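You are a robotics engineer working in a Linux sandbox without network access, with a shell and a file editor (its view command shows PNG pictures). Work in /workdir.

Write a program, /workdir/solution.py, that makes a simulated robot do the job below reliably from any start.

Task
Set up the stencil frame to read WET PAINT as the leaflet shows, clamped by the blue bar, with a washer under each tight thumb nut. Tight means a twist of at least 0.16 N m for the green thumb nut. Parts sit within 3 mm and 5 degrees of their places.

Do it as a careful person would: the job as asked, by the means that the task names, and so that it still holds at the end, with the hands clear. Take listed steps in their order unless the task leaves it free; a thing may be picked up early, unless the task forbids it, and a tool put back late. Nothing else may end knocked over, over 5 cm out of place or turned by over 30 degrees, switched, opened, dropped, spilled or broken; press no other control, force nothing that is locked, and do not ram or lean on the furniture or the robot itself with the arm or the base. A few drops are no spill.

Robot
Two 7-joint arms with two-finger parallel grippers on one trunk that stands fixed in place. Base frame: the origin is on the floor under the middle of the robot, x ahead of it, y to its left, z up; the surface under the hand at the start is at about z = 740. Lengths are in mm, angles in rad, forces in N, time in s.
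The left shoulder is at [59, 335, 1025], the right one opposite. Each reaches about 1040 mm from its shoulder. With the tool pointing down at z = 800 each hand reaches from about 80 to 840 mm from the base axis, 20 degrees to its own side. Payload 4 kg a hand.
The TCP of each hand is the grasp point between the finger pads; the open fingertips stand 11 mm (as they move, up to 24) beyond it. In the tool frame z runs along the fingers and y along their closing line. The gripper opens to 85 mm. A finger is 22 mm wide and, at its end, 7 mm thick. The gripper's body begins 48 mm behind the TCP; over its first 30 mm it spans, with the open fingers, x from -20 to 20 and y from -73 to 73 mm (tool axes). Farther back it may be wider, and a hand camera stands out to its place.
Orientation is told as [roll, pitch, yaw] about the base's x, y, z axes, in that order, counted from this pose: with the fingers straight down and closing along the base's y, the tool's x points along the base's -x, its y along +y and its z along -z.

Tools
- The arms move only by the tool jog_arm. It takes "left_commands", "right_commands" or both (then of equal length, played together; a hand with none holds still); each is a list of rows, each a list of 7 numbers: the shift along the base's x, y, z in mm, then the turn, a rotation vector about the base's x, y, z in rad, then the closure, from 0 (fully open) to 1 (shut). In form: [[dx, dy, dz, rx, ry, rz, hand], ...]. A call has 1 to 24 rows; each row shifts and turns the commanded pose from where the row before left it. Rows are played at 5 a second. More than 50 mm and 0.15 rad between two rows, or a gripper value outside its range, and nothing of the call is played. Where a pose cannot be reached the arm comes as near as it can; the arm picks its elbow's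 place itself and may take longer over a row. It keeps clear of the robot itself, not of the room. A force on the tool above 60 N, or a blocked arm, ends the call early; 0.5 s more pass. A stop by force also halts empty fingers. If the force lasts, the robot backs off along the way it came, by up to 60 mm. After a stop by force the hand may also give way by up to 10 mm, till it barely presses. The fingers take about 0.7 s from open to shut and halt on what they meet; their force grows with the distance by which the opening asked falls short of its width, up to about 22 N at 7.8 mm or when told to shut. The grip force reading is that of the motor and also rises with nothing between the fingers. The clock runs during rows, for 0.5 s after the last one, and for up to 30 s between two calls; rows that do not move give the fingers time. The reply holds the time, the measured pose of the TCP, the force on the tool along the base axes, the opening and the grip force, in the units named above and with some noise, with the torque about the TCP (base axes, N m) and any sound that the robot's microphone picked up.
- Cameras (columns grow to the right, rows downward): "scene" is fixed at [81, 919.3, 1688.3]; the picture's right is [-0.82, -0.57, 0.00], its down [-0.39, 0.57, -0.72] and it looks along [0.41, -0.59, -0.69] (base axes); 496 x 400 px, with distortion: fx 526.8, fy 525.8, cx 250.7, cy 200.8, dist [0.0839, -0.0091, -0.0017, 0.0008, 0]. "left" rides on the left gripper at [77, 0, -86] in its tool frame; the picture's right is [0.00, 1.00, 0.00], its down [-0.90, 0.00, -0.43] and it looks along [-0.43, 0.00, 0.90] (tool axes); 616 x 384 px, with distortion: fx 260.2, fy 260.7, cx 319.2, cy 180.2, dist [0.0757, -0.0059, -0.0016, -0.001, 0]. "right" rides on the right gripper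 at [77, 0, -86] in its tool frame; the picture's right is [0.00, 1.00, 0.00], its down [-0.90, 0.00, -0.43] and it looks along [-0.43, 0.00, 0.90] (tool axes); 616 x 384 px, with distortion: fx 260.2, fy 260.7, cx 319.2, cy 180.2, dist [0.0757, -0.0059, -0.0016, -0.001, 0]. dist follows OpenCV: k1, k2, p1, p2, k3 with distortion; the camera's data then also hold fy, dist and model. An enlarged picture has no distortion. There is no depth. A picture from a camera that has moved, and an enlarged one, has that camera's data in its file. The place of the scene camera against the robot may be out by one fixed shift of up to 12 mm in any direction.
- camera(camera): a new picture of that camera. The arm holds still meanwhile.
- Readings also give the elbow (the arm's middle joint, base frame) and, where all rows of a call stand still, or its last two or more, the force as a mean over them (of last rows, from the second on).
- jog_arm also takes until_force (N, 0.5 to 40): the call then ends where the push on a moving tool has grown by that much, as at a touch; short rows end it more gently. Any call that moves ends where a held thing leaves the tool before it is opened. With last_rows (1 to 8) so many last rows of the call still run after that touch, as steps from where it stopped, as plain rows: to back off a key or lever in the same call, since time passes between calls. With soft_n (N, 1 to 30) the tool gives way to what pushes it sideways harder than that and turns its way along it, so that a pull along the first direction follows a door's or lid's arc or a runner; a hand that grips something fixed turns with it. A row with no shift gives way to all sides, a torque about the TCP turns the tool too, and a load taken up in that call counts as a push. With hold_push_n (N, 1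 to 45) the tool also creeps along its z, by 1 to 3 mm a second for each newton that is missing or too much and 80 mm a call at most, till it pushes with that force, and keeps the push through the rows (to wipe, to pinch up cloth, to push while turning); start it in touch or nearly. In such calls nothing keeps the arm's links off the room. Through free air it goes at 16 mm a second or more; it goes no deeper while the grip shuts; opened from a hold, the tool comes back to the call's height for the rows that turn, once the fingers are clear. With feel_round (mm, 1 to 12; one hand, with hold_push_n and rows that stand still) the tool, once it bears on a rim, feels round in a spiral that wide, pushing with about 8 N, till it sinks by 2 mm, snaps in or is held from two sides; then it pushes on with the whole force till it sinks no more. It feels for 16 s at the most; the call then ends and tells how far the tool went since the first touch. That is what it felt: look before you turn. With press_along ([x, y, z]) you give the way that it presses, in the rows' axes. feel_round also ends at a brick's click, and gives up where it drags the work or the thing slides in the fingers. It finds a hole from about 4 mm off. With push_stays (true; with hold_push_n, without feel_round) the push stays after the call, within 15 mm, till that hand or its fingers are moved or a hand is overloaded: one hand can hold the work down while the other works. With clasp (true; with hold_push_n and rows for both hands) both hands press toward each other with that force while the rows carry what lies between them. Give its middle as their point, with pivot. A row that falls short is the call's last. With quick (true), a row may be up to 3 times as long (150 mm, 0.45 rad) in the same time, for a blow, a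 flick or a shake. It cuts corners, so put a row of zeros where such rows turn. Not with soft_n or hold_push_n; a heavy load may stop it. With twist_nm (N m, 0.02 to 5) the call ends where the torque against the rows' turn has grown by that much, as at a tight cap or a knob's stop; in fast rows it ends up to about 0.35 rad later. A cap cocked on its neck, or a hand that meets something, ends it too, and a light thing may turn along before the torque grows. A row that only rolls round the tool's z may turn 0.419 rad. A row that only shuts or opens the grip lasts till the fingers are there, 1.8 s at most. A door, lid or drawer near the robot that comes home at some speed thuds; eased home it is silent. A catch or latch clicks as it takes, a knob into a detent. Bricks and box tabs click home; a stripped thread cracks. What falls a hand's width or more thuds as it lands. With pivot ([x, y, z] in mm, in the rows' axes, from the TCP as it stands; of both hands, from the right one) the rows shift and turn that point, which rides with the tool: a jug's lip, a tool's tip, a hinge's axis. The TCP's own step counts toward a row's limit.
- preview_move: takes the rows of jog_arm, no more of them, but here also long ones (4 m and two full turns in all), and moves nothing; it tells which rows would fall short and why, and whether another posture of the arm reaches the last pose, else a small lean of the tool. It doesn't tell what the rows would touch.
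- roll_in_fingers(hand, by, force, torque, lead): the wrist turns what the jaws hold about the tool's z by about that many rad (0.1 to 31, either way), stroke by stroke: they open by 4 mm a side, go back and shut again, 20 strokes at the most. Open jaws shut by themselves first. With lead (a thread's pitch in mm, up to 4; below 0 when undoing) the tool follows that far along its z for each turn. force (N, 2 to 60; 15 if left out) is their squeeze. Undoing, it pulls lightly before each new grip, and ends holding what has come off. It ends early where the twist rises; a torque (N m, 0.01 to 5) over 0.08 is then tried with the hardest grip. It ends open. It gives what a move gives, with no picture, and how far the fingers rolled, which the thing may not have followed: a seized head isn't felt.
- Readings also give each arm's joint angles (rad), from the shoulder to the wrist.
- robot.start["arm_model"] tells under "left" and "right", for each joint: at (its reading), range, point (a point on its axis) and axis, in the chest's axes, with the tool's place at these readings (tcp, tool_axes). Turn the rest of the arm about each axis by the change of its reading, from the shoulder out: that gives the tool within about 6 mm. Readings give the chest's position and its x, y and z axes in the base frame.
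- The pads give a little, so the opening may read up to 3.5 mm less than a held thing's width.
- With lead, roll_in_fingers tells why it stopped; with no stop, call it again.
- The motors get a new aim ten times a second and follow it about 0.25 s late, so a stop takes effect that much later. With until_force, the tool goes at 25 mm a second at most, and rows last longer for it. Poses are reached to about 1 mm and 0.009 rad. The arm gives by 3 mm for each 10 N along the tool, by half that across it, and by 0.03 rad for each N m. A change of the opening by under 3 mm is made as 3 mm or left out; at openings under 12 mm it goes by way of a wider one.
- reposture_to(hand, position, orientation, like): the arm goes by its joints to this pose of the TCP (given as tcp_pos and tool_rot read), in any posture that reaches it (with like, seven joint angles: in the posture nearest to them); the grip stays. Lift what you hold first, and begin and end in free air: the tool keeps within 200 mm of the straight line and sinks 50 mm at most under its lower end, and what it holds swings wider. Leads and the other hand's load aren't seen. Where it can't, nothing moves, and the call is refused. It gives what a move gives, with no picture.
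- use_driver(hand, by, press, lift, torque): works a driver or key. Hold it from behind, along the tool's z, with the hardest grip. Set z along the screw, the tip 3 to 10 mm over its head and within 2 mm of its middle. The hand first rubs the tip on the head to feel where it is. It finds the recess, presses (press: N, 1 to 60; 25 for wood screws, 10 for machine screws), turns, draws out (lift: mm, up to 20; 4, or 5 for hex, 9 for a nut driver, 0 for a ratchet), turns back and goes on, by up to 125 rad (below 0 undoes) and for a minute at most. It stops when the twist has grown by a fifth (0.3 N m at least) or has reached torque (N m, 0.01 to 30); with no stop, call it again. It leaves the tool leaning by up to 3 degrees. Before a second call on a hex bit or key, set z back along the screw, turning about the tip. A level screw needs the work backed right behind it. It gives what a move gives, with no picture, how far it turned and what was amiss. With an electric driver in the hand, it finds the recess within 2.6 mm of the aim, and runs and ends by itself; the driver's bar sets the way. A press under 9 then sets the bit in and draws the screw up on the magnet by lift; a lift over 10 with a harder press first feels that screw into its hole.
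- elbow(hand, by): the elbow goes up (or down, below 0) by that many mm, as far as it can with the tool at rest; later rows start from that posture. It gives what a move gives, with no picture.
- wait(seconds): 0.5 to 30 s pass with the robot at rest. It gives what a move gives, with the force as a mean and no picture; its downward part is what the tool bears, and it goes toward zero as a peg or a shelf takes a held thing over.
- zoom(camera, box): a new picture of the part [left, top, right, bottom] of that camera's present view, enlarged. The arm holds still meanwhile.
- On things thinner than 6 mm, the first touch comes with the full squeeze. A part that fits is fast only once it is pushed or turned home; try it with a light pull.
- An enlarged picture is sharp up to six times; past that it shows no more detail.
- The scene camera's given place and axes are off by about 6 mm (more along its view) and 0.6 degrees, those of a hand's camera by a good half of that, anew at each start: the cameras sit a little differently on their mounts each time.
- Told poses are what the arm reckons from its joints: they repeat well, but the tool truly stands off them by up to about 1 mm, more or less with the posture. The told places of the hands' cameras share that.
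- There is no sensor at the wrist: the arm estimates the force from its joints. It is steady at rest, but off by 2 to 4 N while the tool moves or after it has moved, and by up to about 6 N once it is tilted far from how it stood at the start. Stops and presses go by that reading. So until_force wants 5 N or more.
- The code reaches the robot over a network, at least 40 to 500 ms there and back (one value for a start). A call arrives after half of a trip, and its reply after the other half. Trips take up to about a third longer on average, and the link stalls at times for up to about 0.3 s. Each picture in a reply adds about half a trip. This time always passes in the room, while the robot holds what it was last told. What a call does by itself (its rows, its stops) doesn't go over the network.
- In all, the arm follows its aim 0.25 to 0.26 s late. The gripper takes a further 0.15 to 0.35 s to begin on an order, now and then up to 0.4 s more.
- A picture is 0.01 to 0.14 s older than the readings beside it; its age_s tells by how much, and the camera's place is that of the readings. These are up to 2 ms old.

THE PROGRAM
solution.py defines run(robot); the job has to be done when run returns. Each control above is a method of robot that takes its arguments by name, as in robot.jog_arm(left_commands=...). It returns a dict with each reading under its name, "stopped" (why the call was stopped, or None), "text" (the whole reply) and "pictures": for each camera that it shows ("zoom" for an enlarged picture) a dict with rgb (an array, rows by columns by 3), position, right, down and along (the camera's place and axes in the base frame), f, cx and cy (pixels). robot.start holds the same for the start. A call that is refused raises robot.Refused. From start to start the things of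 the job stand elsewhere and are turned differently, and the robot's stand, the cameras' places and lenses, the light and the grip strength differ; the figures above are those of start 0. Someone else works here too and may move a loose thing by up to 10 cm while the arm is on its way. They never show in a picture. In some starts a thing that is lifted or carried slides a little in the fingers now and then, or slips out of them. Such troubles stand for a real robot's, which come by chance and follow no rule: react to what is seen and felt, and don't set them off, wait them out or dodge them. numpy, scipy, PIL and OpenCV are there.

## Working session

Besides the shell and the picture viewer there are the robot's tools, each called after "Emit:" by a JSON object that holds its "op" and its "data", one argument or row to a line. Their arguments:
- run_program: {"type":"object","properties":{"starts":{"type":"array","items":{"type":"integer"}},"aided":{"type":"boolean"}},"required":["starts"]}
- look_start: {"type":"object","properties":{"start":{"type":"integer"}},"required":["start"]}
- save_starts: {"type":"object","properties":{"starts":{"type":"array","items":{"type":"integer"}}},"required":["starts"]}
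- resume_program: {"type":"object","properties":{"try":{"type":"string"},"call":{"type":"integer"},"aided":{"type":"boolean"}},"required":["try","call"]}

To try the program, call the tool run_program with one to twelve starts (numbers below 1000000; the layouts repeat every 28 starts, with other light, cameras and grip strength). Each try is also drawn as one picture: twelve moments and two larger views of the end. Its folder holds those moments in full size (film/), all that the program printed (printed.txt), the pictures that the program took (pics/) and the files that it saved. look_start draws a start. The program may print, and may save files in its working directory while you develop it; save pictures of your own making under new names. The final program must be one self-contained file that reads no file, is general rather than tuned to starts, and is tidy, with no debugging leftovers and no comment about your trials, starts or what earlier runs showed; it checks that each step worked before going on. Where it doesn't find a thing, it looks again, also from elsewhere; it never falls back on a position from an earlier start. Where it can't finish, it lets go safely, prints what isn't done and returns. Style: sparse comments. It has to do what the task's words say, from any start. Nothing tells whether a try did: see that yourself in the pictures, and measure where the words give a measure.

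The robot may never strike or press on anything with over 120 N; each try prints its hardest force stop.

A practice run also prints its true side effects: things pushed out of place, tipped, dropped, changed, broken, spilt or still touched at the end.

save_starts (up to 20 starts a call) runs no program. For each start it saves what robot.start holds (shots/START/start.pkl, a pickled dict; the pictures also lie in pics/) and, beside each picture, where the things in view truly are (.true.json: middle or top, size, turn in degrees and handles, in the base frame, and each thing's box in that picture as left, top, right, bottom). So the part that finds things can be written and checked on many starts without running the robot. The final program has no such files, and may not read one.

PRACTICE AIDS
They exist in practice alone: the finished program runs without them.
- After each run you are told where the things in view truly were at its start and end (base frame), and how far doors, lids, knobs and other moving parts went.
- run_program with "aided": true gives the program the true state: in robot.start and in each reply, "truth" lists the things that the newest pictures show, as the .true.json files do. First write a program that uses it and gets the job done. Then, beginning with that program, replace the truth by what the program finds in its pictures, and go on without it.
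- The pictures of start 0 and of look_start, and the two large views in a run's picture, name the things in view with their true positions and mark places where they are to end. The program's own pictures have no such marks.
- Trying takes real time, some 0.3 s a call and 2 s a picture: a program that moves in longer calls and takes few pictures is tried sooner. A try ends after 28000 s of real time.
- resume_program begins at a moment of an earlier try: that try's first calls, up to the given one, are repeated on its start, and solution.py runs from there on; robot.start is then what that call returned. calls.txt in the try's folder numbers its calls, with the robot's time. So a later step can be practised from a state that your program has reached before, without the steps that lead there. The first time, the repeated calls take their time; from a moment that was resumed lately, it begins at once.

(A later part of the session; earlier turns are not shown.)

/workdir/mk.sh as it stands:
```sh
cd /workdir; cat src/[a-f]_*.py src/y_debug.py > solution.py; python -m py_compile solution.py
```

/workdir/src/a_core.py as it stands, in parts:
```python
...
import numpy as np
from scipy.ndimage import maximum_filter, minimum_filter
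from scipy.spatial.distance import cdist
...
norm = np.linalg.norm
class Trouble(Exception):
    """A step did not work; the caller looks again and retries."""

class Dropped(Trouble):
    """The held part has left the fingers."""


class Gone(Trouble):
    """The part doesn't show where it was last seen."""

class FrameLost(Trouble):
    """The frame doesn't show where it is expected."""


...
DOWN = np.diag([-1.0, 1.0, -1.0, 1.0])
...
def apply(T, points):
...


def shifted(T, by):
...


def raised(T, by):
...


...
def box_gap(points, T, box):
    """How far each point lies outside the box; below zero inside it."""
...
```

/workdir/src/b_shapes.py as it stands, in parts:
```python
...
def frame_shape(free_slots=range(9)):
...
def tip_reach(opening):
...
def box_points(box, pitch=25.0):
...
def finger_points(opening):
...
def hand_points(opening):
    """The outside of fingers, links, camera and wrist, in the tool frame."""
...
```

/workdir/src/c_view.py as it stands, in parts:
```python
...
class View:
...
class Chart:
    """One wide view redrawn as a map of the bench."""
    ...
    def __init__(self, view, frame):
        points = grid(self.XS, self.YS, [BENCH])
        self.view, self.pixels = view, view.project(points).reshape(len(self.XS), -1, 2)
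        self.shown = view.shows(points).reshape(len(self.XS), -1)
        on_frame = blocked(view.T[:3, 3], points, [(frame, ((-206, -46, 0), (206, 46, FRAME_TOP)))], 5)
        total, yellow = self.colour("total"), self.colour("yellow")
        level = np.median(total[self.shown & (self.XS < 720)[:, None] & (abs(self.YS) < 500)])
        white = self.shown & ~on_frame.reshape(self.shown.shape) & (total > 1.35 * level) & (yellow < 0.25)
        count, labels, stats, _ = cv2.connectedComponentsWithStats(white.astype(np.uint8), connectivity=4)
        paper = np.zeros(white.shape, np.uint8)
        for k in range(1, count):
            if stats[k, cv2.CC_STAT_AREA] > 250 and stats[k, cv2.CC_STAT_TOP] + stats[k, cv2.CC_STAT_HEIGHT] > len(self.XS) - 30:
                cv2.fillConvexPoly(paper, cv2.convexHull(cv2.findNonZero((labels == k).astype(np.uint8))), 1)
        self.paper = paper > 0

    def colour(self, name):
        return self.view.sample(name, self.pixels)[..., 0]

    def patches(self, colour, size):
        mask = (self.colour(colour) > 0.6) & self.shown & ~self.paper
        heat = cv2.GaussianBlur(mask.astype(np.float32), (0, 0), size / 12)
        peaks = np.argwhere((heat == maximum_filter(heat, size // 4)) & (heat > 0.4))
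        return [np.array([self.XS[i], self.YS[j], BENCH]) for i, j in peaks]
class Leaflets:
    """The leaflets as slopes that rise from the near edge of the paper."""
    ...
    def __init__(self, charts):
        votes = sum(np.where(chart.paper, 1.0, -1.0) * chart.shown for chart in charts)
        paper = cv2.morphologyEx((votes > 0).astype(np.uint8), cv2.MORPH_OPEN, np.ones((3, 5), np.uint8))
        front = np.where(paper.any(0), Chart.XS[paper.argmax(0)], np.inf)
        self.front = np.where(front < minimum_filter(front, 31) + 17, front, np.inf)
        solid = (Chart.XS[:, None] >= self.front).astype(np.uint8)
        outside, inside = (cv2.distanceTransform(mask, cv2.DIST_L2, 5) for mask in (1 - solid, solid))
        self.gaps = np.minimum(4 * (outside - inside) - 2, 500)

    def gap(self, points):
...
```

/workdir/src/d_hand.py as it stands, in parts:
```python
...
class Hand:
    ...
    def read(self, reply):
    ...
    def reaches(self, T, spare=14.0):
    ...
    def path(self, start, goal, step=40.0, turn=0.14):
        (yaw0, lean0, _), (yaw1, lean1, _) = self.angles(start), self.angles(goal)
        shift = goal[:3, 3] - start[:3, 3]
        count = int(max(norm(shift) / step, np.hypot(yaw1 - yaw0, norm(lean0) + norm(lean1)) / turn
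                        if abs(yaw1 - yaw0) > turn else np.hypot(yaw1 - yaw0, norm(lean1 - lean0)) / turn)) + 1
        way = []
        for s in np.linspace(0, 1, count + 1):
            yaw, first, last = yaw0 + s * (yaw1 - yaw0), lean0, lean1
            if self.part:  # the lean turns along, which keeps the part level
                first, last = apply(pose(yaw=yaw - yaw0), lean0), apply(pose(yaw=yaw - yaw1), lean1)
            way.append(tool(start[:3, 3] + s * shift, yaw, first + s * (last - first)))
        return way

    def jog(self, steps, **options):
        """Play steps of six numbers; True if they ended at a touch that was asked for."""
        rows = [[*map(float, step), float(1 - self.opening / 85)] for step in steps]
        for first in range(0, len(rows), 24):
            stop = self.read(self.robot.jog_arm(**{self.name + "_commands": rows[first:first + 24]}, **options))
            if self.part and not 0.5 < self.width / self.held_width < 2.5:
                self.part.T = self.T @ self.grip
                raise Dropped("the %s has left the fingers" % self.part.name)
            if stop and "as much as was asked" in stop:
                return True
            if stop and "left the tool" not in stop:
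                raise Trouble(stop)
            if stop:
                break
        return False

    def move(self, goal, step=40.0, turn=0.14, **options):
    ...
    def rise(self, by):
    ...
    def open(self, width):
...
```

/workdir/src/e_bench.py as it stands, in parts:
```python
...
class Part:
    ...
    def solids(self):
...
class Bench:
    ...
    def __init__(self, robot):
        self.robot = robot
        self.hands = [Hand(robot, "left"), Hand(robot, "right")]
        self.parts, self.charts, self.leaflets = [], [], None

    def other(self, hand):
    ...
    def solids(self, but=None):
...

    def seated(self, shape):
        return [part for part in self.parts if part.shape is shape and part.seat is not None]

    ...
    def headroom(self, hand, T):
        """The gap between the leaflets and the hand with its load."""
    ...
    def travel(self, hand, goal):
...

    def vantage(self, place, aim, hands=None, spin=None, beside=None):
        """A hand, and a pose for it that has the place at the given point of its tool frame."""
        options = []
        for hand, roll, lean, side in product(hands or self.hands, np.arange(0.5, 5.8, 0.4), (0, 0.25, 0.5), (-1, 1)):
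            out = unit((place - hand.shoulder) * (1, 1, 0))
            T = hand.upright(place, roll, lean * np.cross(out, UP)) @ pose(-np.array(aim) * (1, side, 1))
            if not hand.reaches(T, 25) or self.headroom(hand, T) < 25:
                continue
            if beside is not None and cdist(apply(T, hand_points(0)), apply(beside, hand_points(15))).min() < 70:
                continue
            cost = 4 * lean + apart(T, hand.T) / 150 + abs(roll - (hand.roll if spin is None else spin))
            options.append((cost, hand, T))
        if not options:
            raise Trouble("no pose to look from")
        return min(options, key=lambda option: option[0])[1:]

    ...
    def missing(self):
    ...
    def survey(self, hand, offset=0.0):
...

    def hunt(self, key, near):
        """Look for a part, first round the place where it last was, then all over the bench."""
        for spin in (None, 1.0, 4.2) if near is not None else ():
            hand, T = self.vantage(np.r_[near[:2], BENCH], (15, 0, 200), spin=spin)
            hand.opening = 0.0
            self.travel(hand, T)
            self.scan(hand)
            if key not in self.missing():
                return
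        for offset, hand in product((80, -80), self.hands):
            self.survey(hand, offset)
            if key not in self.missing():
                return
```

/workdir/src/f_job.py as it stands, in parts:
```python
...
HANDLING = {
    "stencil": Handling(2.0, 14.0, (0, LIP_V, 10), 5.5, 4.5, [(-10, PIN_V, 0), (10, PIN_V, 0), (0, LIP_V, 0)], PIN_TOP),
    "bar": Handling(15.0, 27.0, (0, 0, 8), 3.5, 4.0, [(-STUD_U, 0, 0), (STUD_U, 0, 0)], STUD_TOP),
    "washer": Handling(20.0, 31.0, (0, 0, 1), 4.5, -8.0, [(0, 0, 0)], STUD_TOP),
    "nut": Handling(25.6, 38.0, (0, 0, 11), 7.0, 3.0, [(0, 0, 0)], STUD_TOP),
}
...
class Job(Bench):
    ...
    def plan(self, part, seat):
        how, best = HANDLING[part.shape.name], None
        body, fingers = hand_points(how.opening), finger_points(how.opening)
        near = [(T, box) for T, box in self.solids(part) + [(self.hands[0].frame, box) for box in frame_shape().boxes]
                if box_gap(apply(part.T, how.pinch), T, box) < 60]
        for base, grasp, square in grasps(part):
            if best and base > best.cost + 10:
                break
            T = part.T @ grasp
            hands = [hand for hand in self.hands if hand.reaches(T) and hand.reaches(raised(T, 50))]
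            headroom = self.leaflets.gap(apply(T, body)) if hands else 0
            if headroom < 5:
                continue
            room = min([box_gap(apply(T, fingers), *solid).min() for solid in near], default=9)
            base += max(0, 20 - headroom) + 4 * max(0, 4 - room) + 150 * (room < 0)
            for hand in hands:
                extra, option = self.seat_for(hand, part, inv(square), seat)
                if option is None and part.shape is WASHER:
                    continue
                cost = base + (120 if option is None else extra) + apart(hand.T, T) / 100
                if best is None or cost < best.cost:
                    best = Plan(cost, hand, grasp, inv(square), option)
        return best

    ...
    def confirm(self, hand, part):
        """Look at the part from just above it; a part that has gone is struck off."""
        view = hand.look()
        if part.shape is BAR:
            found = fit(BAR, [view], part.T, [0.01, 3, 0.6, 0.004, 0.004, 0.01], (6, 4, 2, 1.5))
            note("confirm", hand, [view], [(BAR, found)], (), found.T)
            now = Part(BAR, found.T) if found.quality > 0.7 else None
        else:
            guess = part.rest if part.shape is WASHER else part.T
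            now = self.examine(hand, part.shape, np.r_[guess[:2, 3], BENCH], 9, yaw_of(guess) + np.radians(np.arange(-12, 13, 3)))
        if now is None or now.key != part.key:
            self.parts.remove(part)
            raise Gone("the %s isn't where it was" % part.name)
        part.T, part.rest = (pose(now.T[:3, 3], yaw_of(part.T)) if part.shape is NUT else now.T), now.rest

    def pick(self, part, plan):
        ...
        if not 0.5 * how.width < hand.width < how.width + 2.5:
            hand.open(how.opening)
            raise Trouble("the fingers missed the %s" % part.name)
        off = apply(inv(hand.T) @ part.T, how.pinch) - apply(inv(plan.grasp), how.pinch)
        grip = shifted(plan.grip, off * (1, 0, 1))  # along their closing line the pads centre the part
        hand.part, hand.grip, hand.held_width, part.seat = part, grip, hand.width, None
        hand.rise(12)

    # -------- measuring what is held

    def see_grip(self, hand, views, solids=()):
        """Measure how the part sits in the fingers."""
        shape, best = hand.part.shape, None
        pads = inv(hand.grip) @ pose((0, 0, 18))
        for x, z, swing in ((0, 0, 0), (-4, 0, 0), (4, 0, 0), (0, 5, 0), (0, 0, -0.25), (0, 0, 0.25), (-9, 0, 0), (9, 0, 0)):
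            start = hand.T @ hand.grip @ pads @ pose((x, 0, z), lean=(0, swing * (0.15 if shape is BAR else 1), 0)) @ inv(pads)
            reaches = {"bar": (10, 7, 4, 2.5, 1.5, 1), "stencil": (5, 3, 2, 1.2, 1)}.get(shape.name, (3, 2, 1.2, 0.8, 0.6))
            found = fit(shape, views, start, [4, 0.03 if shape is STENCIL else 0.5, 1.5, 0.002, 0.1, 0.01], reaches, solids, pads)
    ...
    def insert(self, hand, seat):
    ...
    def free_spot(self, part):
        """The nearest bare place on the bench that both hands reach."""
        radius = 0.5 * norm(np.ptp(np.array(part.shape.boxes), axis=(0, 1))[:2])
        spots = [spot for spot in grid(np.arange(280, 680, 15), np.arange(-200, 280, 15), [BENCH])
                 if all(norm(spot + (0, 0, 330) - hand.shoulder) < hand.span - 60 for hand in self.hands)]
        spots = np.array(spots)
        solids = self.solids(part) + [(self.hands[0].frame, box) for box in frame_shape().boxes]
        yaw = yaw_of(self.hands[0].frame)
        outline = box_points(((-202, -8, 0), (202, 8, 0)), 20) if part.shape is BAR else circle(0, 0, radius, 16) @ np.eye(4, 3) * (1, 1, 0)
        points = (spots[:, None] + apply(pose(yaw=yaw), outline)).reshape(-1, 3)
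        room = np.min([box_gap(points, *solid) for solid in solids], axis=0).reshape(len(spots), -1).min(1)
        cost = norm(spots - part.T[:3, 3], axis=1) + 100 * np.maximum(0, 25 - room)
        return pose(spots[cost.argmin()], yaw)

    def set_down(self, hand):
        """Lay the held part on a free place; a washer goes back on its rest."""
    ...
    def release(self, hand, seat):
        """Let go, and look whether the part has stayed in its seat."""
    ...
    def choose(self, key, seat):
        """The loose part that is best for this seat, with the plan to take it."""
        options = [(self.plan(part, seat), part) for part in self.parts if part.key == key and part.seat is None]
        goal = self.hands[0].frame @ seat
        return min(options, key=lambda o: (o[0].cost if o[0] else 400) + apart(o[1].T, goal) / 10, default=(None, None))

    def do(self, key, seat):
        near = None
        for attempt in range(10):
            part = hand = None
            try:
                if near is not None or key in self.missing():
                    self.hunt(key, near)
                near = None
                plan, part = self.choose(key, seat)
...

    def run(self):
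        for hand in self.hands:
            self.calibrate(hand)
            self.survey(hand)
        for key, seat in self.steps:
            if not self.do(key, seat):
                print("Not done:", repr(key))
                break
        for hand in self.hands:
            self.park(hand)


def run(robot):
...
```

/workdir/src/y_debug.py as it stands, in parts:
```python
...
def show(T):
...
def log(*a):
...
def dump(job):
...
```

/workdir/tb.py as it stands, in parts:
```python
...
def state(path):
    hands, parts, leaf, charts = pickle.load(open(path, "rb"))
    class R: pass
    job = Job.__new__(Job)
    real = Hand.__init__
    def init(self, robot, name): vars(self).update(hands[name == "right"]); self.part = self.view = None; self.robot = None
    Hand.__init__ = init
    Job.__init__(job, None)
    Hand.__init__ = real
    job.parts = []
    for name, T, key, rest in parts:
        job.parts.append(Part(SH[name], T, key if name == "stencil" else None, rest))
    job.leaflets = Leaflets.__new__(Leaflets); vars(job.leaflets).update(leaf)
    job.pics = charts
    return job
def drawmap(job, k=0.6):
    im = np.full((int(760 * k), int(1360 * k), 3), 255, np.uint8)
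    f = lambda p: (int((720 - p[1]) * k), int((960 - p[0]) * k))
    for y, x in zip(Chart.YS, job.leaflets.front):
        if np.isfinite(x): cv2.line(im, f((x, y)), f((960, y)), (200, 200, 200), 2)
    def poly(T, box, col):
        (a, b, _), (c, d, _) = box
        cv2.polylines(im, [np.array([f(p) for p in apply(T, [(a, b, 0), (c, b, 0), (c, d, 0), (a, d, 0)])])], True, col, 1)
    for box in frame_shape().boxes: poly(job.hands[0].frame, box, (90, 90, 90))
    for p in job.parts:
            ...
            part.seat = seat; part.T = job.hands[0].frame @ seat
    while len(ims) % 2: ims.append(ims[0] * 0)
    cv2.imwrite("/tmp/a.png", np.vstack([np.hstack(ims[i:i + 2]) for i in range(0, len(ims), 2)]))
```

View /tmp/a.png

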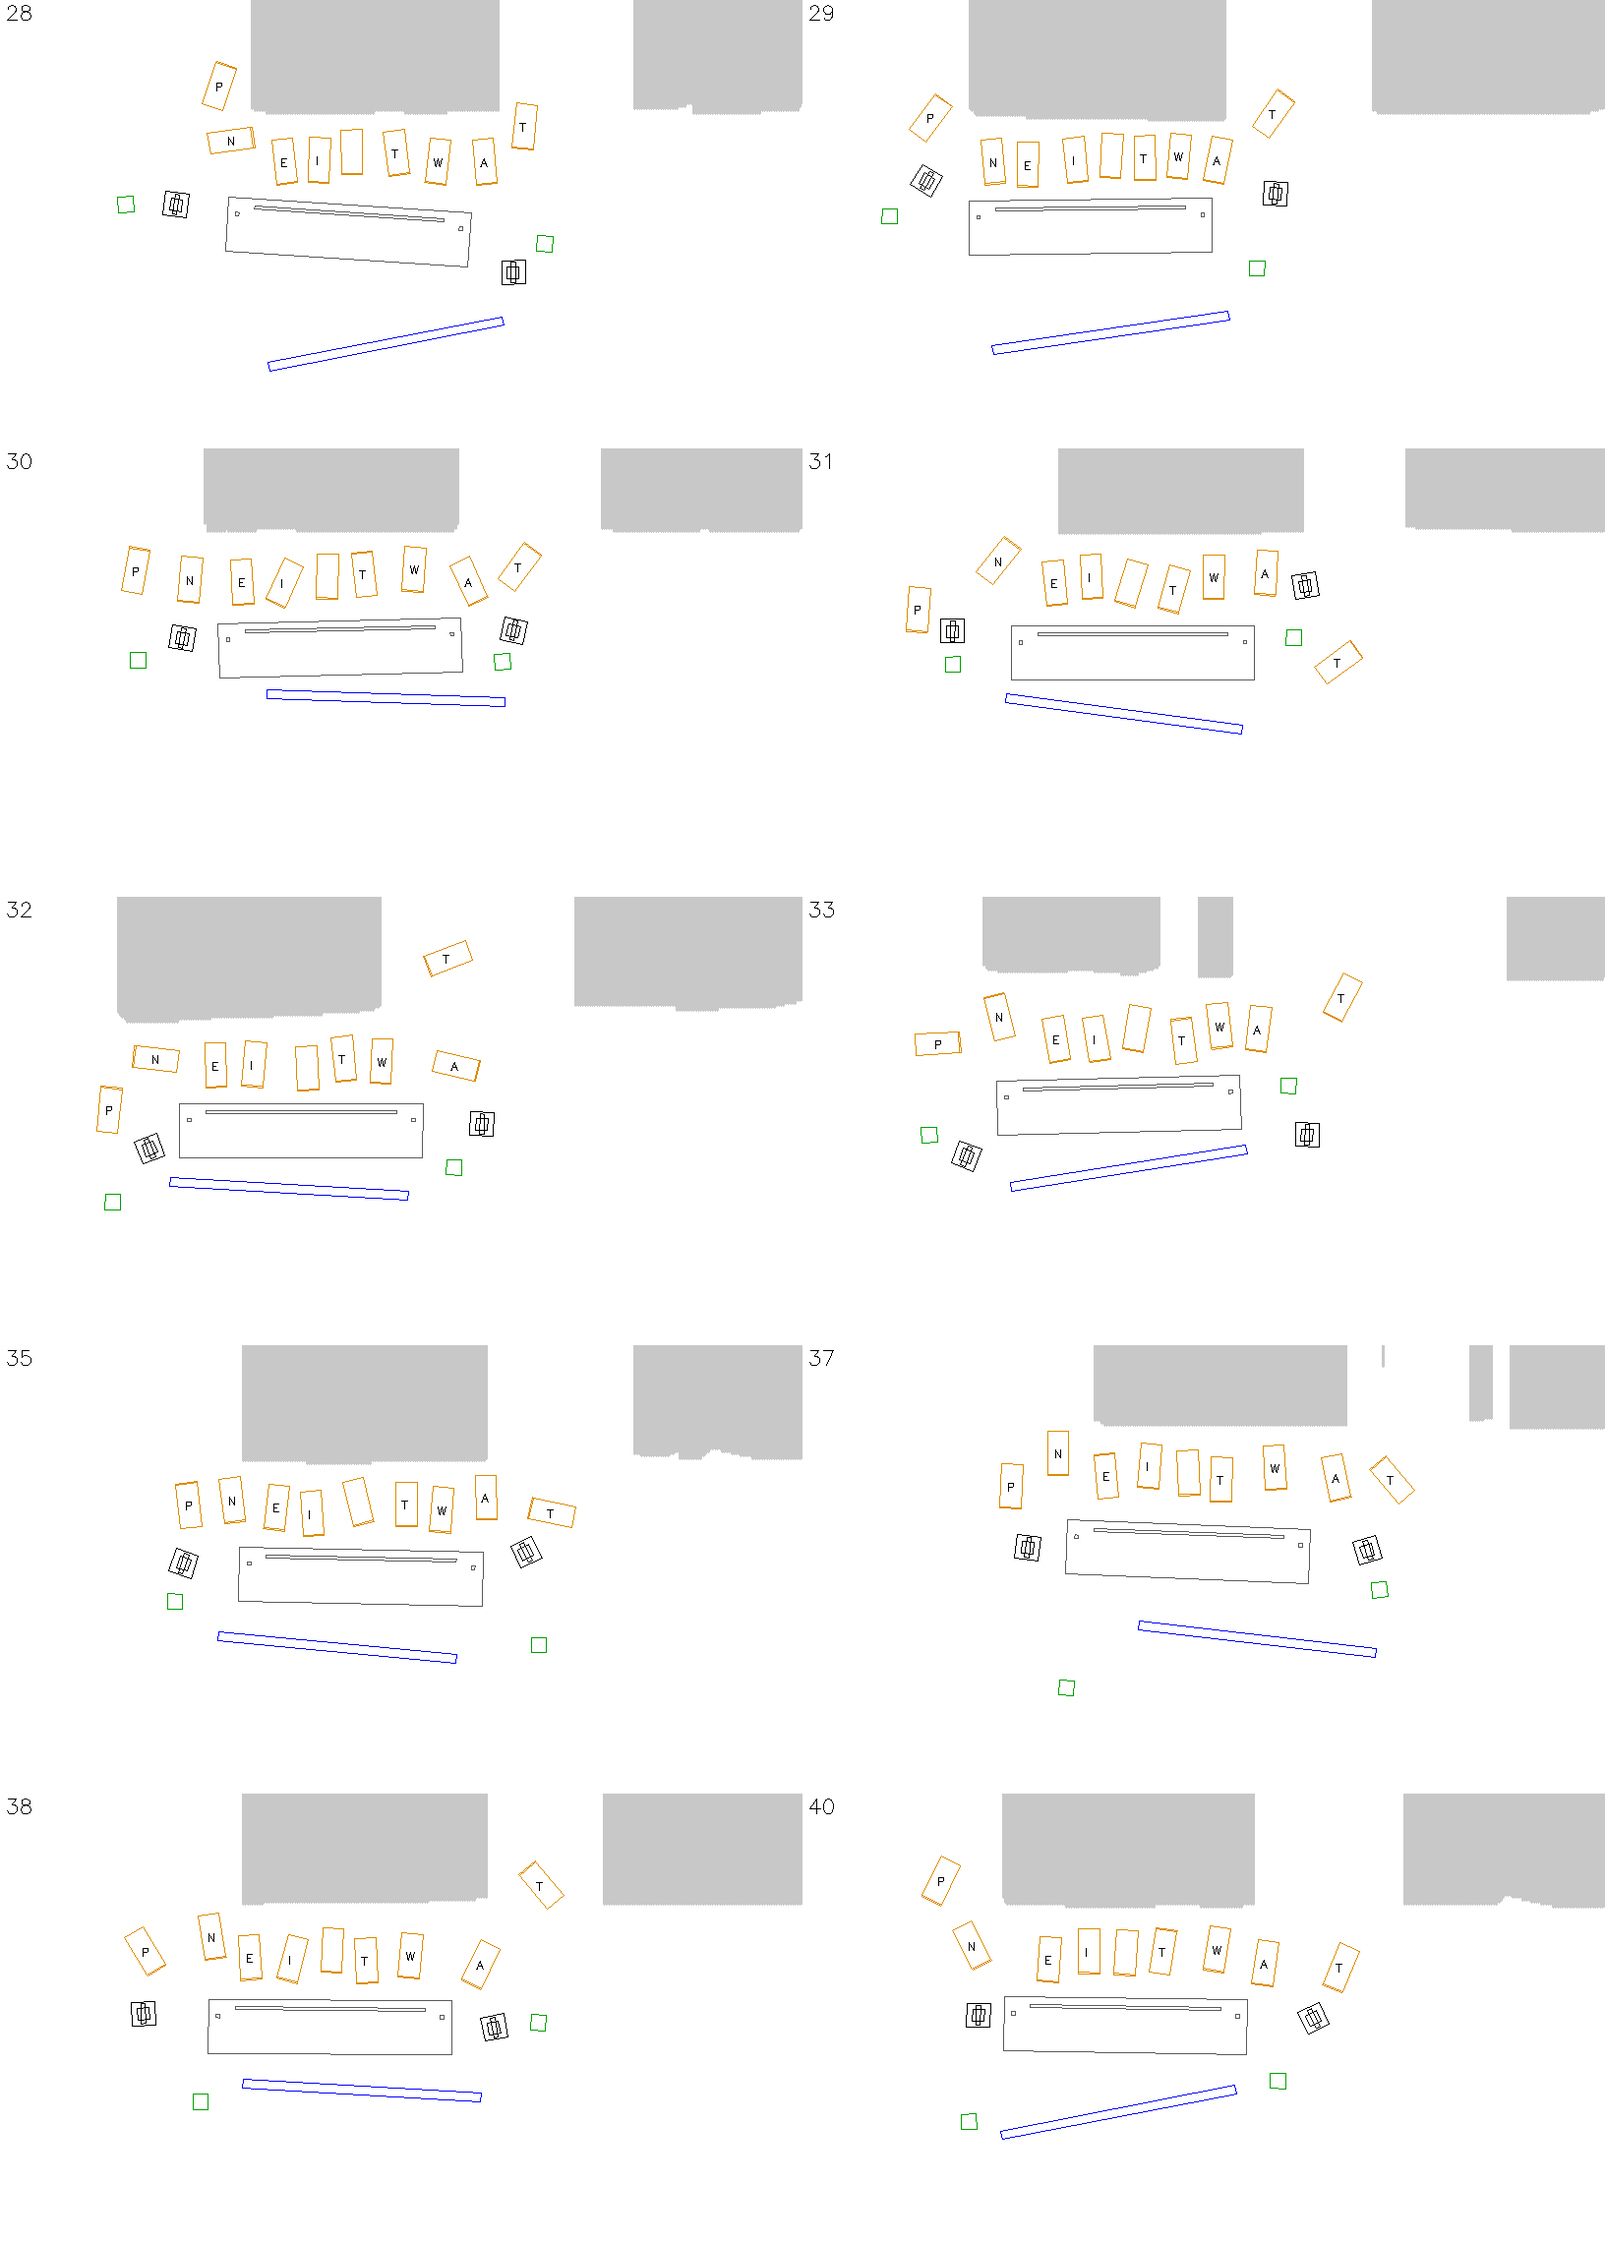

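```bash
cd /workdir && cat > t1.py <<'EOF'
from tb import *
rows = []
for s in (33, 37):
    job = state("runs/026_start%d/state.pkl" % s)
    for k in (0, 3, 4):
        picture, T, tint, paper, shown = job.pics[k]
        m = (paper * 200 + shown * 55).astype(np.uint8)[::-1, ::-1]
        m = cv2.resize(m, (616, 353), interpolation=cv2.INTER_NEAREST)[:160]
        rows.append(np.vstack([picture["rgb"][:300, :, ::-1], np.dstack([m] * 3)]))
cv2.imwrite("/tmp/a.png", np.vstack([np.hstack(rows[:3]), np.hstack(rows[3:])]))
EOF
python t1.py; grep -l "drag" *.py old/* 2>/dev/null | head
```

```text
(no output)
```

View /tmp/a.png

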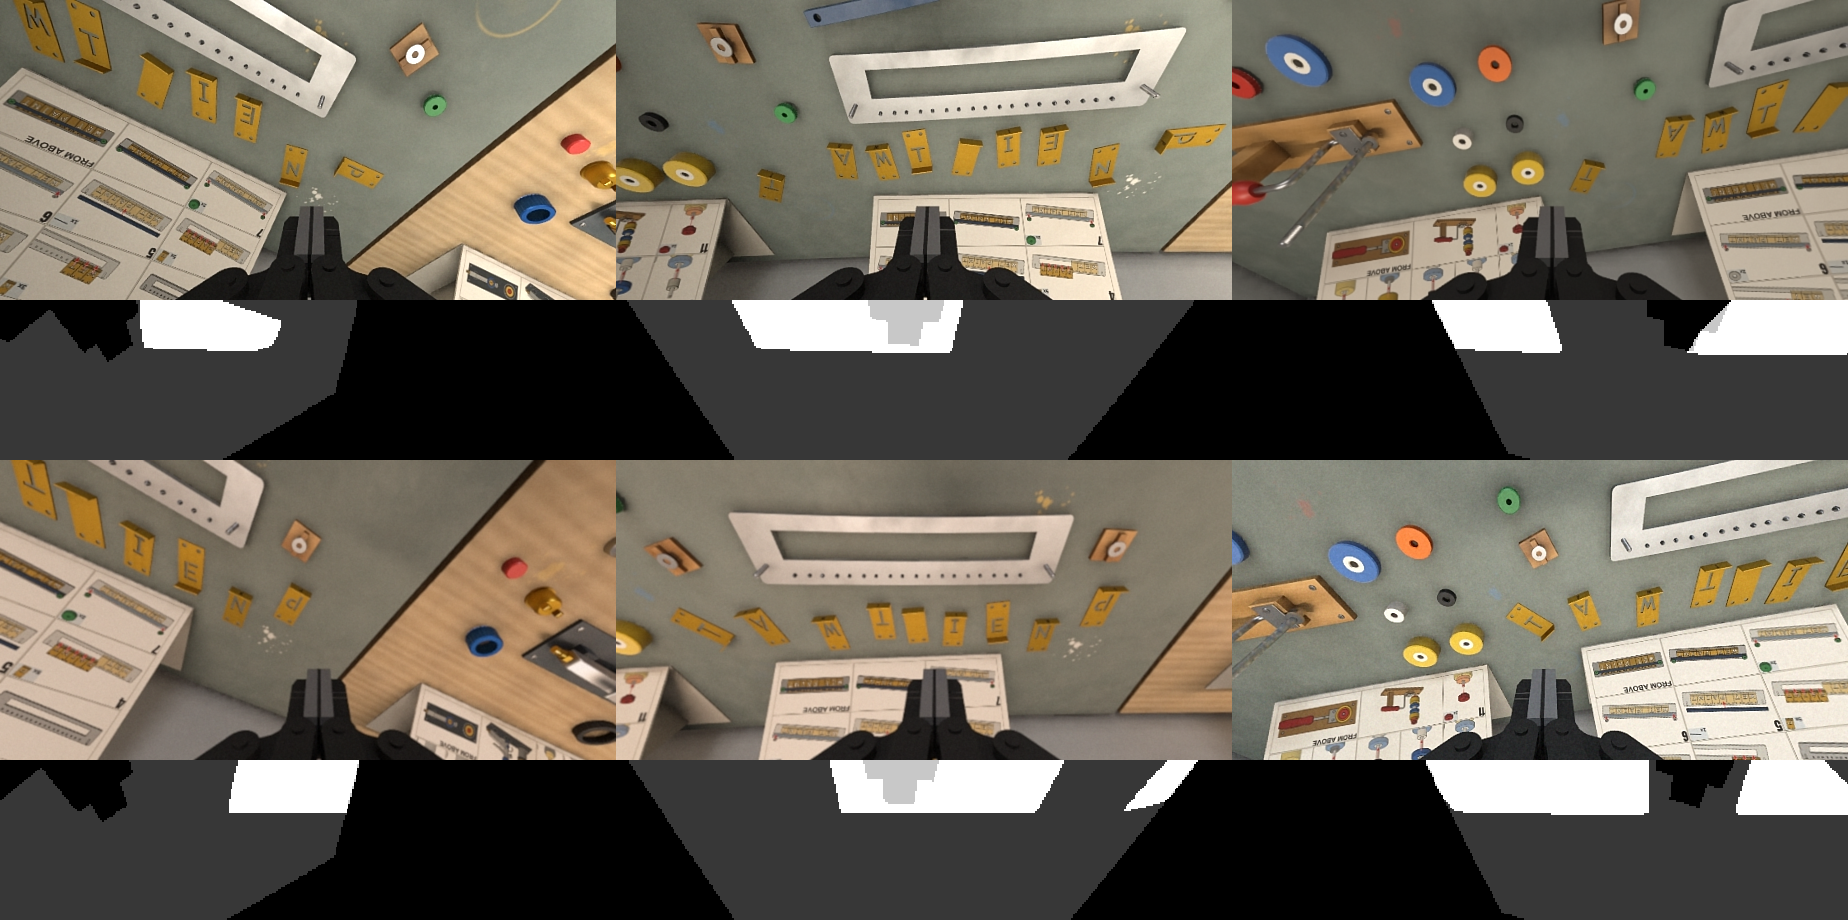

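```bash
cd /workdir && python - <<'EOF'
s = open("src/c_view.py").read()
def rep(a, b):
    global s
    assert s.count(a) == 1, a
    s = s.replace(a, b)
old = s[s.index('        total, yellow = self.colour("total")'):s.index("    def colour(self, name):")]
rep(old, '''        total, yellow = self.colour("total"), self.colour("yellow")
        level = np.median(total[self.shown & (self.XS < 720)[:, None] & (abs(self.YS) < 500)])
        pale = (total > 1.35 * level) | ((total > 0.9 * level) & (self.colour("wood") > 0.25))
        white = self.shown & ~on_frame.reshape(self.shown.shape) & pale & (yellow < 0.25) & (self.XS > 650)[:, None]
        white = cv2.morphologyEx(white.astype(np.uint8), cv2.MORPH_OPEN, np.ones((2, 2), np.uint8))
        count, labels, stats, _ = cv2.connectedComponentsWithStats(white, connectivity=4)
        self.paper, self.front = np.zeros(white.shape, bool), np.full(len(self.YS), np.inf)
        for k in range(1, count):
            if stats[k, cv2.CC_STAT_AREA] > 200 and stats[k, [cv2.CC_STAT_TOP, cv2.CC_STAT_HEIGHT]].sum() > len(self.XS) - 30:
                hull = cv2.convexHull(cv2.findNonZero((labels == k).astype(np.uint8)))
                sheet = cv2.fillConvexPoly(np.zeros_like(white), hull, 1) > 0
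                first = np.where(sheet.any(0), sheet.argmax(0), len(self.XS) - 1)
                foot = (first < first.min() + 6) & sheet.any(0) & self.shown[first - 2, np.arange(len(first))]
                self.front = np.minimum(self.front, np.where(foot, self.XS[first], np.inf))
                self.paper |= sheet

''')
old = s[s.index('        votes = sum('):s.index("        solid = (Chart.XS")]
rep(old, '''        fronts = np.sort([chart.front for chart in charts] + [np.full(len(Chart.YS), np.inf)], axis=0)
        self.front = grey_opening(np.where(fronts[1] < fronts[0] + 20, fronts[1], fronts[0]), 25)
''')
open("src/c_view.py", "w").write(s)
s = open("src/a_core.py").read()
rep("maximum_filter, minimum_filter", "grey_opening, maximum_filter")
open("src/a_core.py", "w").write(s)
s = open("tb.py").read()
rep('''    job.leaflets = Leaflets.__new__(Leaflets); vars(job.leaflets).update(leaf)
''', '''    job.charts = []
    for picture, T, tint, *_ in charts:
        h = job.hands[0]; h.width = 0; v = View(picture, h); v.T, v.tint = T, tint
        job.charts.append(Chart(v, h.frame))
    job.leaflets = Leaflets(job.charts)
''')
rep("def drawmap(job, k=0.6)", "def drawmap(job, k=0.4)")
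rep("while len(ims) % 2", "while len(ims) % 3"); rep("ims[i:i + 2]) for i in range(0, len(ims), 2)", "ims[i:i + 3]) for i in range(0, len(ims), 3)")
open("tb.py", "w").write(s)
EOF
python tb.py | grep -v shoulder
```

```text
    'P' (814.1 347.9 740.4 | -0.47 -0.80 72.00) None 0.0s
    'P' (760.2 502.5 739.5 | 1.34 -0.38 53.40) None 0.1s
    'T' (855.4 -39.7 739.5 | 1.20 -0.57 -158.95) (155, 'right', '(8.9 -37.0 31.1 | 0.00 28.65 0.00)', False) 0.0s
    'T' (804.6 -197.4 738.7 | -1.44 -1.32 130.10) None 0.0s
```

View /tmp/a.png

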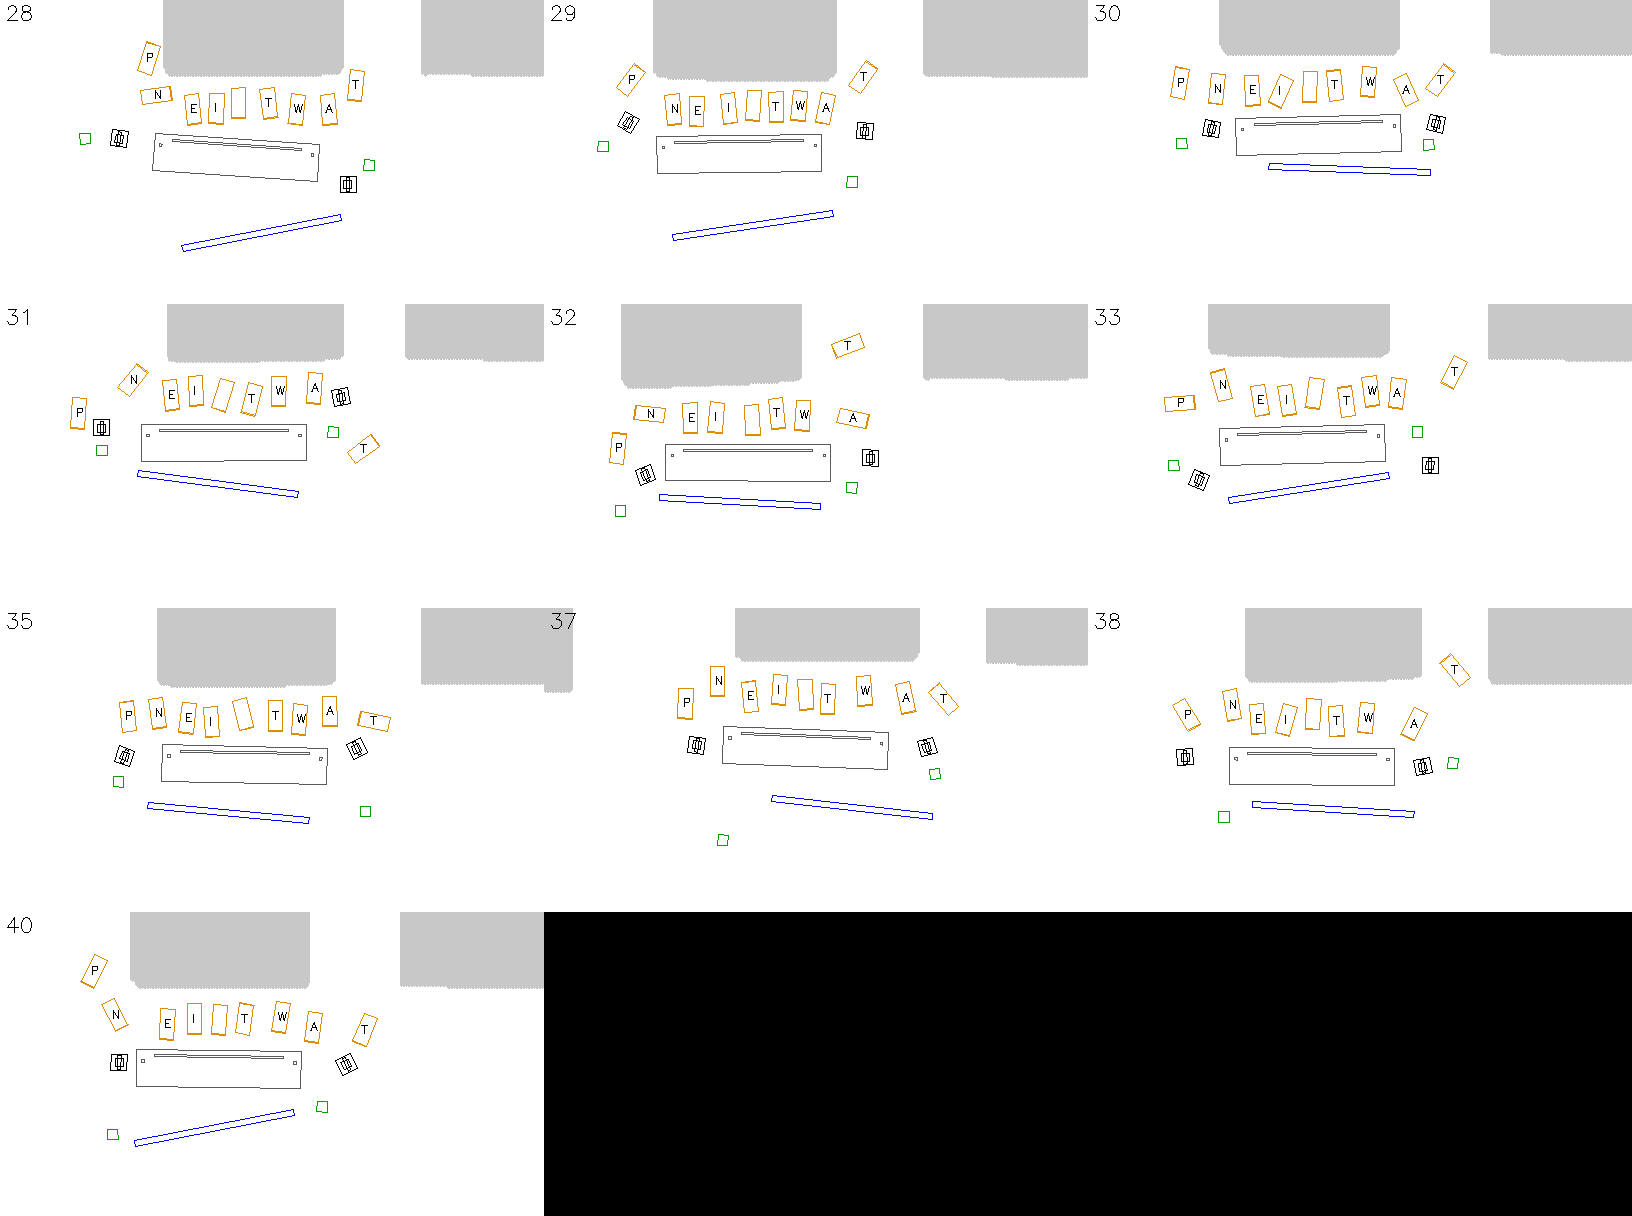

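```bash
cd /workdir && python - <<'EOF'
s = open("src/f_job.py").read()
def rep(a, b):
    global s
    assert s.count(a) == 1, a
    s = s.replace(a, b)
rep('''    # -------- measuring what is held
''', '''    def drag(self, part, seat):
        """Slide a stencil under the fingertips to a place where its lip can be gripped."""
        middle, rim = apply(part.T, (0, 0, 2)), apply(part.T, box_points(((-18, -38, 2), (18, 38, 2)), 12))
        options = []
        for length, angle in product(range(30, 200, 20), np.radians(np.arange(90, 271, 15))):
            shift = length * np.array([np.cos(angle), np.sin(angle), 0])
            swept = np.vstack([rim + s * shift for s in np.linspace(20 / length, 1, length // 10)])
            room = min(box_gap(swept, *solid).min() for solid in self.obstacles(part))
            options.append((length / 2 + 15 * max(0, 8 - room) + 10 * max(0, -self.leaflets.gap(swept)), shift))
        best, home = (np.inf, None), part.T
        for cost, shift in sorted(options, key=lambda option: option[0]):
            if cost < best[0]:
                part.T = shifted(home, 0.85 * shift)
                plan = self.plan(part, seat)
                if plan and cost + plan.cost < best[0]:
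                    best = cost + plan.cost, shift
        part.T = home
        if best[1] is None:
            raise Trouble("the %s is out of reach" % part.name)
        hand, T = self.vantage(middle, (0, 0, tip_reach(0)), room=6)
        log("DRAG", best, hand.name, show(T @ DOWN))
        hand.opening = 0.0
        self.travel(hand, raised(T, 55))
        self.confirm(hand, part)
        T = shifted(T, apply(part.T, (0, 0, 2)) - middle)
        T = raised(T, middle[2] - apply(T, finger_points(0))[:, 2].min())
        hand.move(raised(T, 7), step=15)
        if hand.jog([np.r_[0, 0, -1.0, 0, 0, 0]] * 14, until_force=6):
            log("  touch", hand.T[2, 3] - T[2, 3], hand.force)
            count = int(norm(best[1]) / 6)
            hand.jog([np.r_[best[1] / count, 0, 0, 0]] * count)
            log("  end", hand.T[2, 3] - T[2, 3], hand.force)
            part.T = shifted(part.T, best[1])
        hand.rise(30)
        self.lose(part)

    # -------- measuring what is held
''')
rep('''        near = [(T, box) for T, box in self.solids(part) + [(self.hands[0].frame, box) for box in frame_shape().boxes]
                if box_gap(apply(part.T, how.pinch), T, box) < 60]
''', '''        near = [solid for solid in self.obstacles(part) if box_gap(apply(part.T, how.pinch), *solid) < 60]
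''')
rep('''        solids = self.solids(part) + [(self.hands[0].frame, box) for box in frame_shape().boxes]
        yaw''', '''        solids = self.obstacles(part)
        yaw''')
rep('''            self.parts.remove(part)
            raise Gone("the %s isn't where it was" % part.name)''', '''            self.lose(part)
            raise Trouble("the %s isn't where it was" % part.name)''')
old = s[s.index("    def do(self, key, seat):"):s.index("    def run(self):")]
rep(old, '''    def recover(self):
        """Get back to empty hands and a known bench."""
        for hand in self.hands:
            if hand.part and hand.slipped():
                self.lose(hand.part)
                hand.open(HANDLING[hand.part.shape.name].opening)
            if hand.part:
                self.set_down(hand)
        while self.lost:
            part = self.lost.pop()
            self.hunt(part.key, part.T[:3, 3])

    def step(self, key, seat):
        """Bring a part to its seat, or else to where it can be taken there; True once it is seated."""
        self.recover()
        if not self.loose(key):
            self.hunt(key)
        plan, part = self.choose(key, seat)
        log("PLAN", part.name, show(part.T), plan and (round(plan.cost), plan.hand.name, show(plan.grasp @ DOWN), plan.seat is not None))
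        if plan is None:
            self.drag(part, seat)
            return False
        self.pick(part, plan)
        if plan.seat is None:
            self.set_down(plan.hand)
            return False
        self.insert(plan.hand, plan.seat)
        self.release(plan.hand, plan.seat)
        return True

    def do(self, key, seat):
        for attempt in range(5):
            try:
                if self.step(key, seat):
                    return True
            except Trouble as trouble:
                log("TROUBLE", trouble)
        return False

''')
rep('''        options = [(self.plan(part, seat), part) for part in self.parts if part.key == key and part.seat is None]
''', '''        options = [(self.plan(part, seat), part) for part in self.loose(key)]
''')
rep('''goal) / 10, default=(None, None))''', '''goal) / 10)''')
rep('''        for key, seat in self.steps:
''', '''        dump(self)
        for key, seat in self.steps:
''')
open("src/f_job.py", "w").write(s)

s = open("src/e_bench.py").read()
rep('''        self.parts, self.charts, self.leaflets = [], [], None
''', '''        self.parts, self.lost, self.charts, self.leaflets = [], [], [], None
''')
rep('''    def seated(self, shape):
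''', '''    def obstacles(self, but=None):
        return self.solids(but) + [(self.hands[0].frame, box) for box in frame_shape([]).boxes]

    def loose(self, key):
        return [part for part in self.parts if part.key == key and part.seat is None]

    def lose(self, part):
        self.parts.remove(part)
        self.lost.append(part)

    def seated(self, shape):
''')
rep("def vantage(self, place, aim, hands=None, spin=None, beside=None):", "def vantage(self, place, aim, hands=None, spin=None, beside=None, room=20):")
rep("np.arange(0.5, 5.8, 0.4), (0, 0.25, 0.5), (-1, 1)", "np.arange(0.5, 5.8, 0.4), (0, 0.2, 0.4, 0.6), (-1, 1)")
rep('''            if not hand.reaches(T, 25) or self.headroom(hand, T) < 25:
''', '''            headroom = self.leaflets.gap(apply(T, hand_points(0)))
            if not (hand.reaches(T, 25) and hand.reaches(raised(T, 50), 20)) or headroom < room:
''')
rep('''            options.append((cost, hand, T))
        if not options:
            raise Trouble("no pose to look from")''', '''            options.append((cost + max(0, 30 - headroom) / 5, hand, T))
        if not options:
            raise Trouble("no pose reaches that place")''')
rep("    def hunt(self, key, near):", "    def hunt(self, key, near=None):")
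rep('''            self.survey(hand, offset)
            if key not in self.missing():
                return
''', '''            self.survey(hand, offset)
            if key not in self.missing():
                return
        raise Trouble("a part is nowhere to be seen")
''')
open("src/e_bench.py", "w").write(s)

s = open("src/d_hand.py").read()
rep('''            if self.part and not 0.5 < self.width / self.held_width < 2.5:
                self.part.T = self.T @ self.grip
                raise Dropped("the %s has left the fingers" % self.part.name)
''', '''            if self.part:
                self.part.T = self.T @ self.grip
                if self.slipped():
                    raise Trouble("the %s has left the fingers" % self.part.name)
''')
rep('''    def jog(self''', '''    def slipped(self):
        return self.width < 0.5 * self.held_width

    def jog(self''')
open("src/d_hand.py", "w").write(s)
s = open("src/a_core.py").read()
rep(s[s.index("class Dropped"):s.index("class FrameLost")], "")
open("src/a_core.py", "w").write(s)
EOF
sh mk.sh
```

```text
(no output)
```

Emit:
{"op": "run_program", "data": {
  "starts": [1]
}}

```text
start 1: the program ran to its end; ended at 1087 s after 864 calls; force stops 0; side effects: st nut1 is still touched; picture: runs/027_start1/film.png
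truly, at the start (base frame, mm): stencil frame middle [576.0, 231.0, 761.0], turned -89.0 degrees; letter stencil middle [696.0, 81.0, 748.0], turned -94.0 degrees; letter stencil middle [681.0, 337.0, 748.0], turned -91.0 degrees; letter stencil middle [770.0, -80.0, 748.0], turned 55.0 degrees; blank stencil middle [697.0, 195.0, 748.0], turned -92.0 degrees; letter stencil middle [761.0, 503.0, 748.0], turned 53.0 degrees; letter stencil middle [689.0, 15.0, 748.0], turned -101.0 degrees; letter stencil middle [689.0, 256.0, 748.0], turned -84.0 degrees; letter stencil middle [686.0, 396.0, 748.0], turned -85.0 degrees; letter stencil middle [693.0, 139.0, 748.0], turned -89.0 degrees; blue clamp bar middle [397.0, 197.0, 746.0], turned -81.0 degrees; steel washer middle [653.0, 508.0, 757.0], turned 59.0 degrees; steel washer middle [632.0, -83.0, 757.0], turned 86.0 degrees; green thumb nut middle [593.0, 572.0, 748.0], turned -135.0 degrees; green thumb nut middle [507.0, -52.0, 748.0], turned 99.0 degrees; orange end disc middle [520.0, -240.0, 745.0], turned 90.0 degrees
truly, at the end (base frame, mm): stencil frame middle [576.0, 231.0, 761.0], turned -89.0 degrees; letter stencil middle [573.0, 379.0, 759.0], turned -89.0 degrees; letter stencil middle [574.0, 342.0, 759.0], turned -89.0 degrees; letter stencil middle [578.0, 83.0, 759.0], turned -89.0 degrees; blank stencil middle [575.0, 268.0, 759.0], turned -90.0 degrees; letter stencil middle [575.0, 231.0, 759.0], turned -89.0 degrees; letter stencil middle [576.0, 194.0, 759.0], turned -89.0 degrees; letter stencil middle [577.0, 157.0, 759.0], turned -89.0 degrees; letter stencil middle [577.0, 120.0, 759.0], turned -89.0 degrees; letter stencil middle [575.0, 306.0, 759.0], turned -90.0 degrees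; blue clamp bar middle [594.0, 232.0, 766.0], turned 91.0 degrees; steel washer middle [598.0, 41.0, 782.0], turned 173.0 degrees; green thumb nut middle [591.0, 421.0, 774.0], turned -34.0 degrees; green thumb nut middle [329.0, -428.0, 1017.0], turned -126.0 degrees; narrow blue ring middle [480.0, -455.0, 746.0], turned 90.0 degrees; narrow blue ring middle [530.0, -325.0, 746.0], turned 90.0 degrees
| 0.02 0.02 -0.00)
  #319 grip r nut q1.00 s0.72 (0.1 -0.3 0.1 | 0.01 -0.19 0.00)
  miss [[0.14, -0.39, 0.73]]
  #320 frame r frame q1.00 s0.11 (0.2 -0.3 -0.1 | 0.00 0.01 0.06)
  #321 grip r nut q1.00 s0.72 (-0.3 0.1 0.2 | 0.00 -0.03 -0.00)
  down True [[-0.43, 0.07, 9.41]]
TROUBLE the nut won't go on
PLAN nut (595.0 -20.0 740.0 | -0.00 -0.00 135.96) (1, 'right', '(0.0 0.0 27.8 | 0.00 0.00 120.00)', True)
  #322 examine 0.96 r nut q1.00 s1.00 (595.8 -19.0 741.0 | 0.08 -0.04 2.26)
  pick (-0.8 0.0 -0.5 | 0.17 0.00 0.19)
  #323 frame r frame q1.00 s0.11 (-0.2 0.4 0.1 | 0.00 0.03 -0.08)
  #324 grip r nut q1.00 s0.72 (-0.3 0.0 0.9 | -0.00 0.42 0.00)
  miss [[0.24, -0.2, -0.83]]
  #325 frame r frame q1.00 s0.11 (0.2 -0.3 -0.0 | 0.02 0.01 0.06)
  #326 grip r nut q0.98 s0.72 (0.1 -0.0 -0.0 | -0.01 -0.19 0.00)
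  miss [[-0.21, -0.01, -0.13]]
  #327 frame r frame q1.00 s0.11 (-0.6 -0.2 0.2 | -0.06 0.01 0.03)
  #328 grip r nut q1.00 s0.72 (-0.1 -0.0 0.2 | -0.00 -0.01 0.00)
  down True [[-0.02, 0.08, 9.74]]
  #329 frame r frame q1.00 s0.11 (0.3 0.2 0.5 | 0.00 0.04 -0.01)
  #330 grip r nut q1.00 s0.72 (0.1 0.0 -0.3 | -0.00 0.17 0.00)
  miss [[-0.3, -0.1, 1.26]]
  #331 frame r frame q1.00 s0.11 (0.2 -0.1 0.3 | -0.05 0.02 -0.01)
  #332 grip r nut q1.00 s0.72 (0.0 0.0 0.1 | 0.00 -0.02 -0.00)
  miss [[-0.39, -0.06, 1.14]]
  #333 frame r frame q1.00 s0.11 (-0.2 -0.1 0.1 | 0.01 -0.00 0.00)
  #334 grip r nut q1.00 s0.72 (-0.1 -0.0 0.1 | 0.00 -0.09 -0.00)
  down True [[-0.25, 0.07, 9.89]]
  #335 frame r frame q1.00 s0.11 (0.3 0.0 0.3 | -0.05 0.03 -0.01)
  #336 grip r nut q1.00 s0.72 (0.1 0.0 -0.1 | -0.01 0.12 0.00)
  miss [[-0.36, -0.18, 2.38]]
  #337 frame r frame q1.00 s0.11 (-0.3 0.1 0.0 | 0.07 -0.00 -0.02)
  #338 grip r nut q1.00 s0.72 (-0.4 0.2 -0.1 | -0.00 -0.14 0.00)
  miss [[0.38, -0.01, -0.12]]
  #339 frame r frame q1.00 s0.11 (-0.0 0.0 0.1 | -0.00 0.03 0.04)
  #340 grip r nut q0.98 s0.72 (0.3 -0.3 0.2 | 0.00 -0.11 0.00)
  down True [[0.33, 0.11, 9.75]]
  #341 frame r frame q1.00 s0.11 (0.1 -0.2 0.3 | 0.06 0.04 -0.03)
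  #342 grip r nut q1.00 s0.72 (0.1 0.0 -0.1 | 0.00 0.19 -0.00)
  miss [[0.15, 0.02, 1.87]]
  #343 frame r frame q1.00 s0.11 (-0.0 0.1 0.1 | 0.07 0.01 0.02)
  #344 grip r nut q1.00 s0.72 (-0.0 -0.0 0.0 | -0.00 -0.04 0.00)
  miss [[0.24, -0.13, 0.38]]
  #345 frame r frame q1.00 s0.11 (-0.3 -0.1 0.0 | 0.02 0.01 -0.02)
  #346 grip r nut q1.00 s0.72 (-0.1 0.0 0.1 | 0.00 -0.12 -0.00)
  down True [[0.32, 0.05, 9.71]]
TROUBLE the nut won't go on
Not done: 'nut'
```

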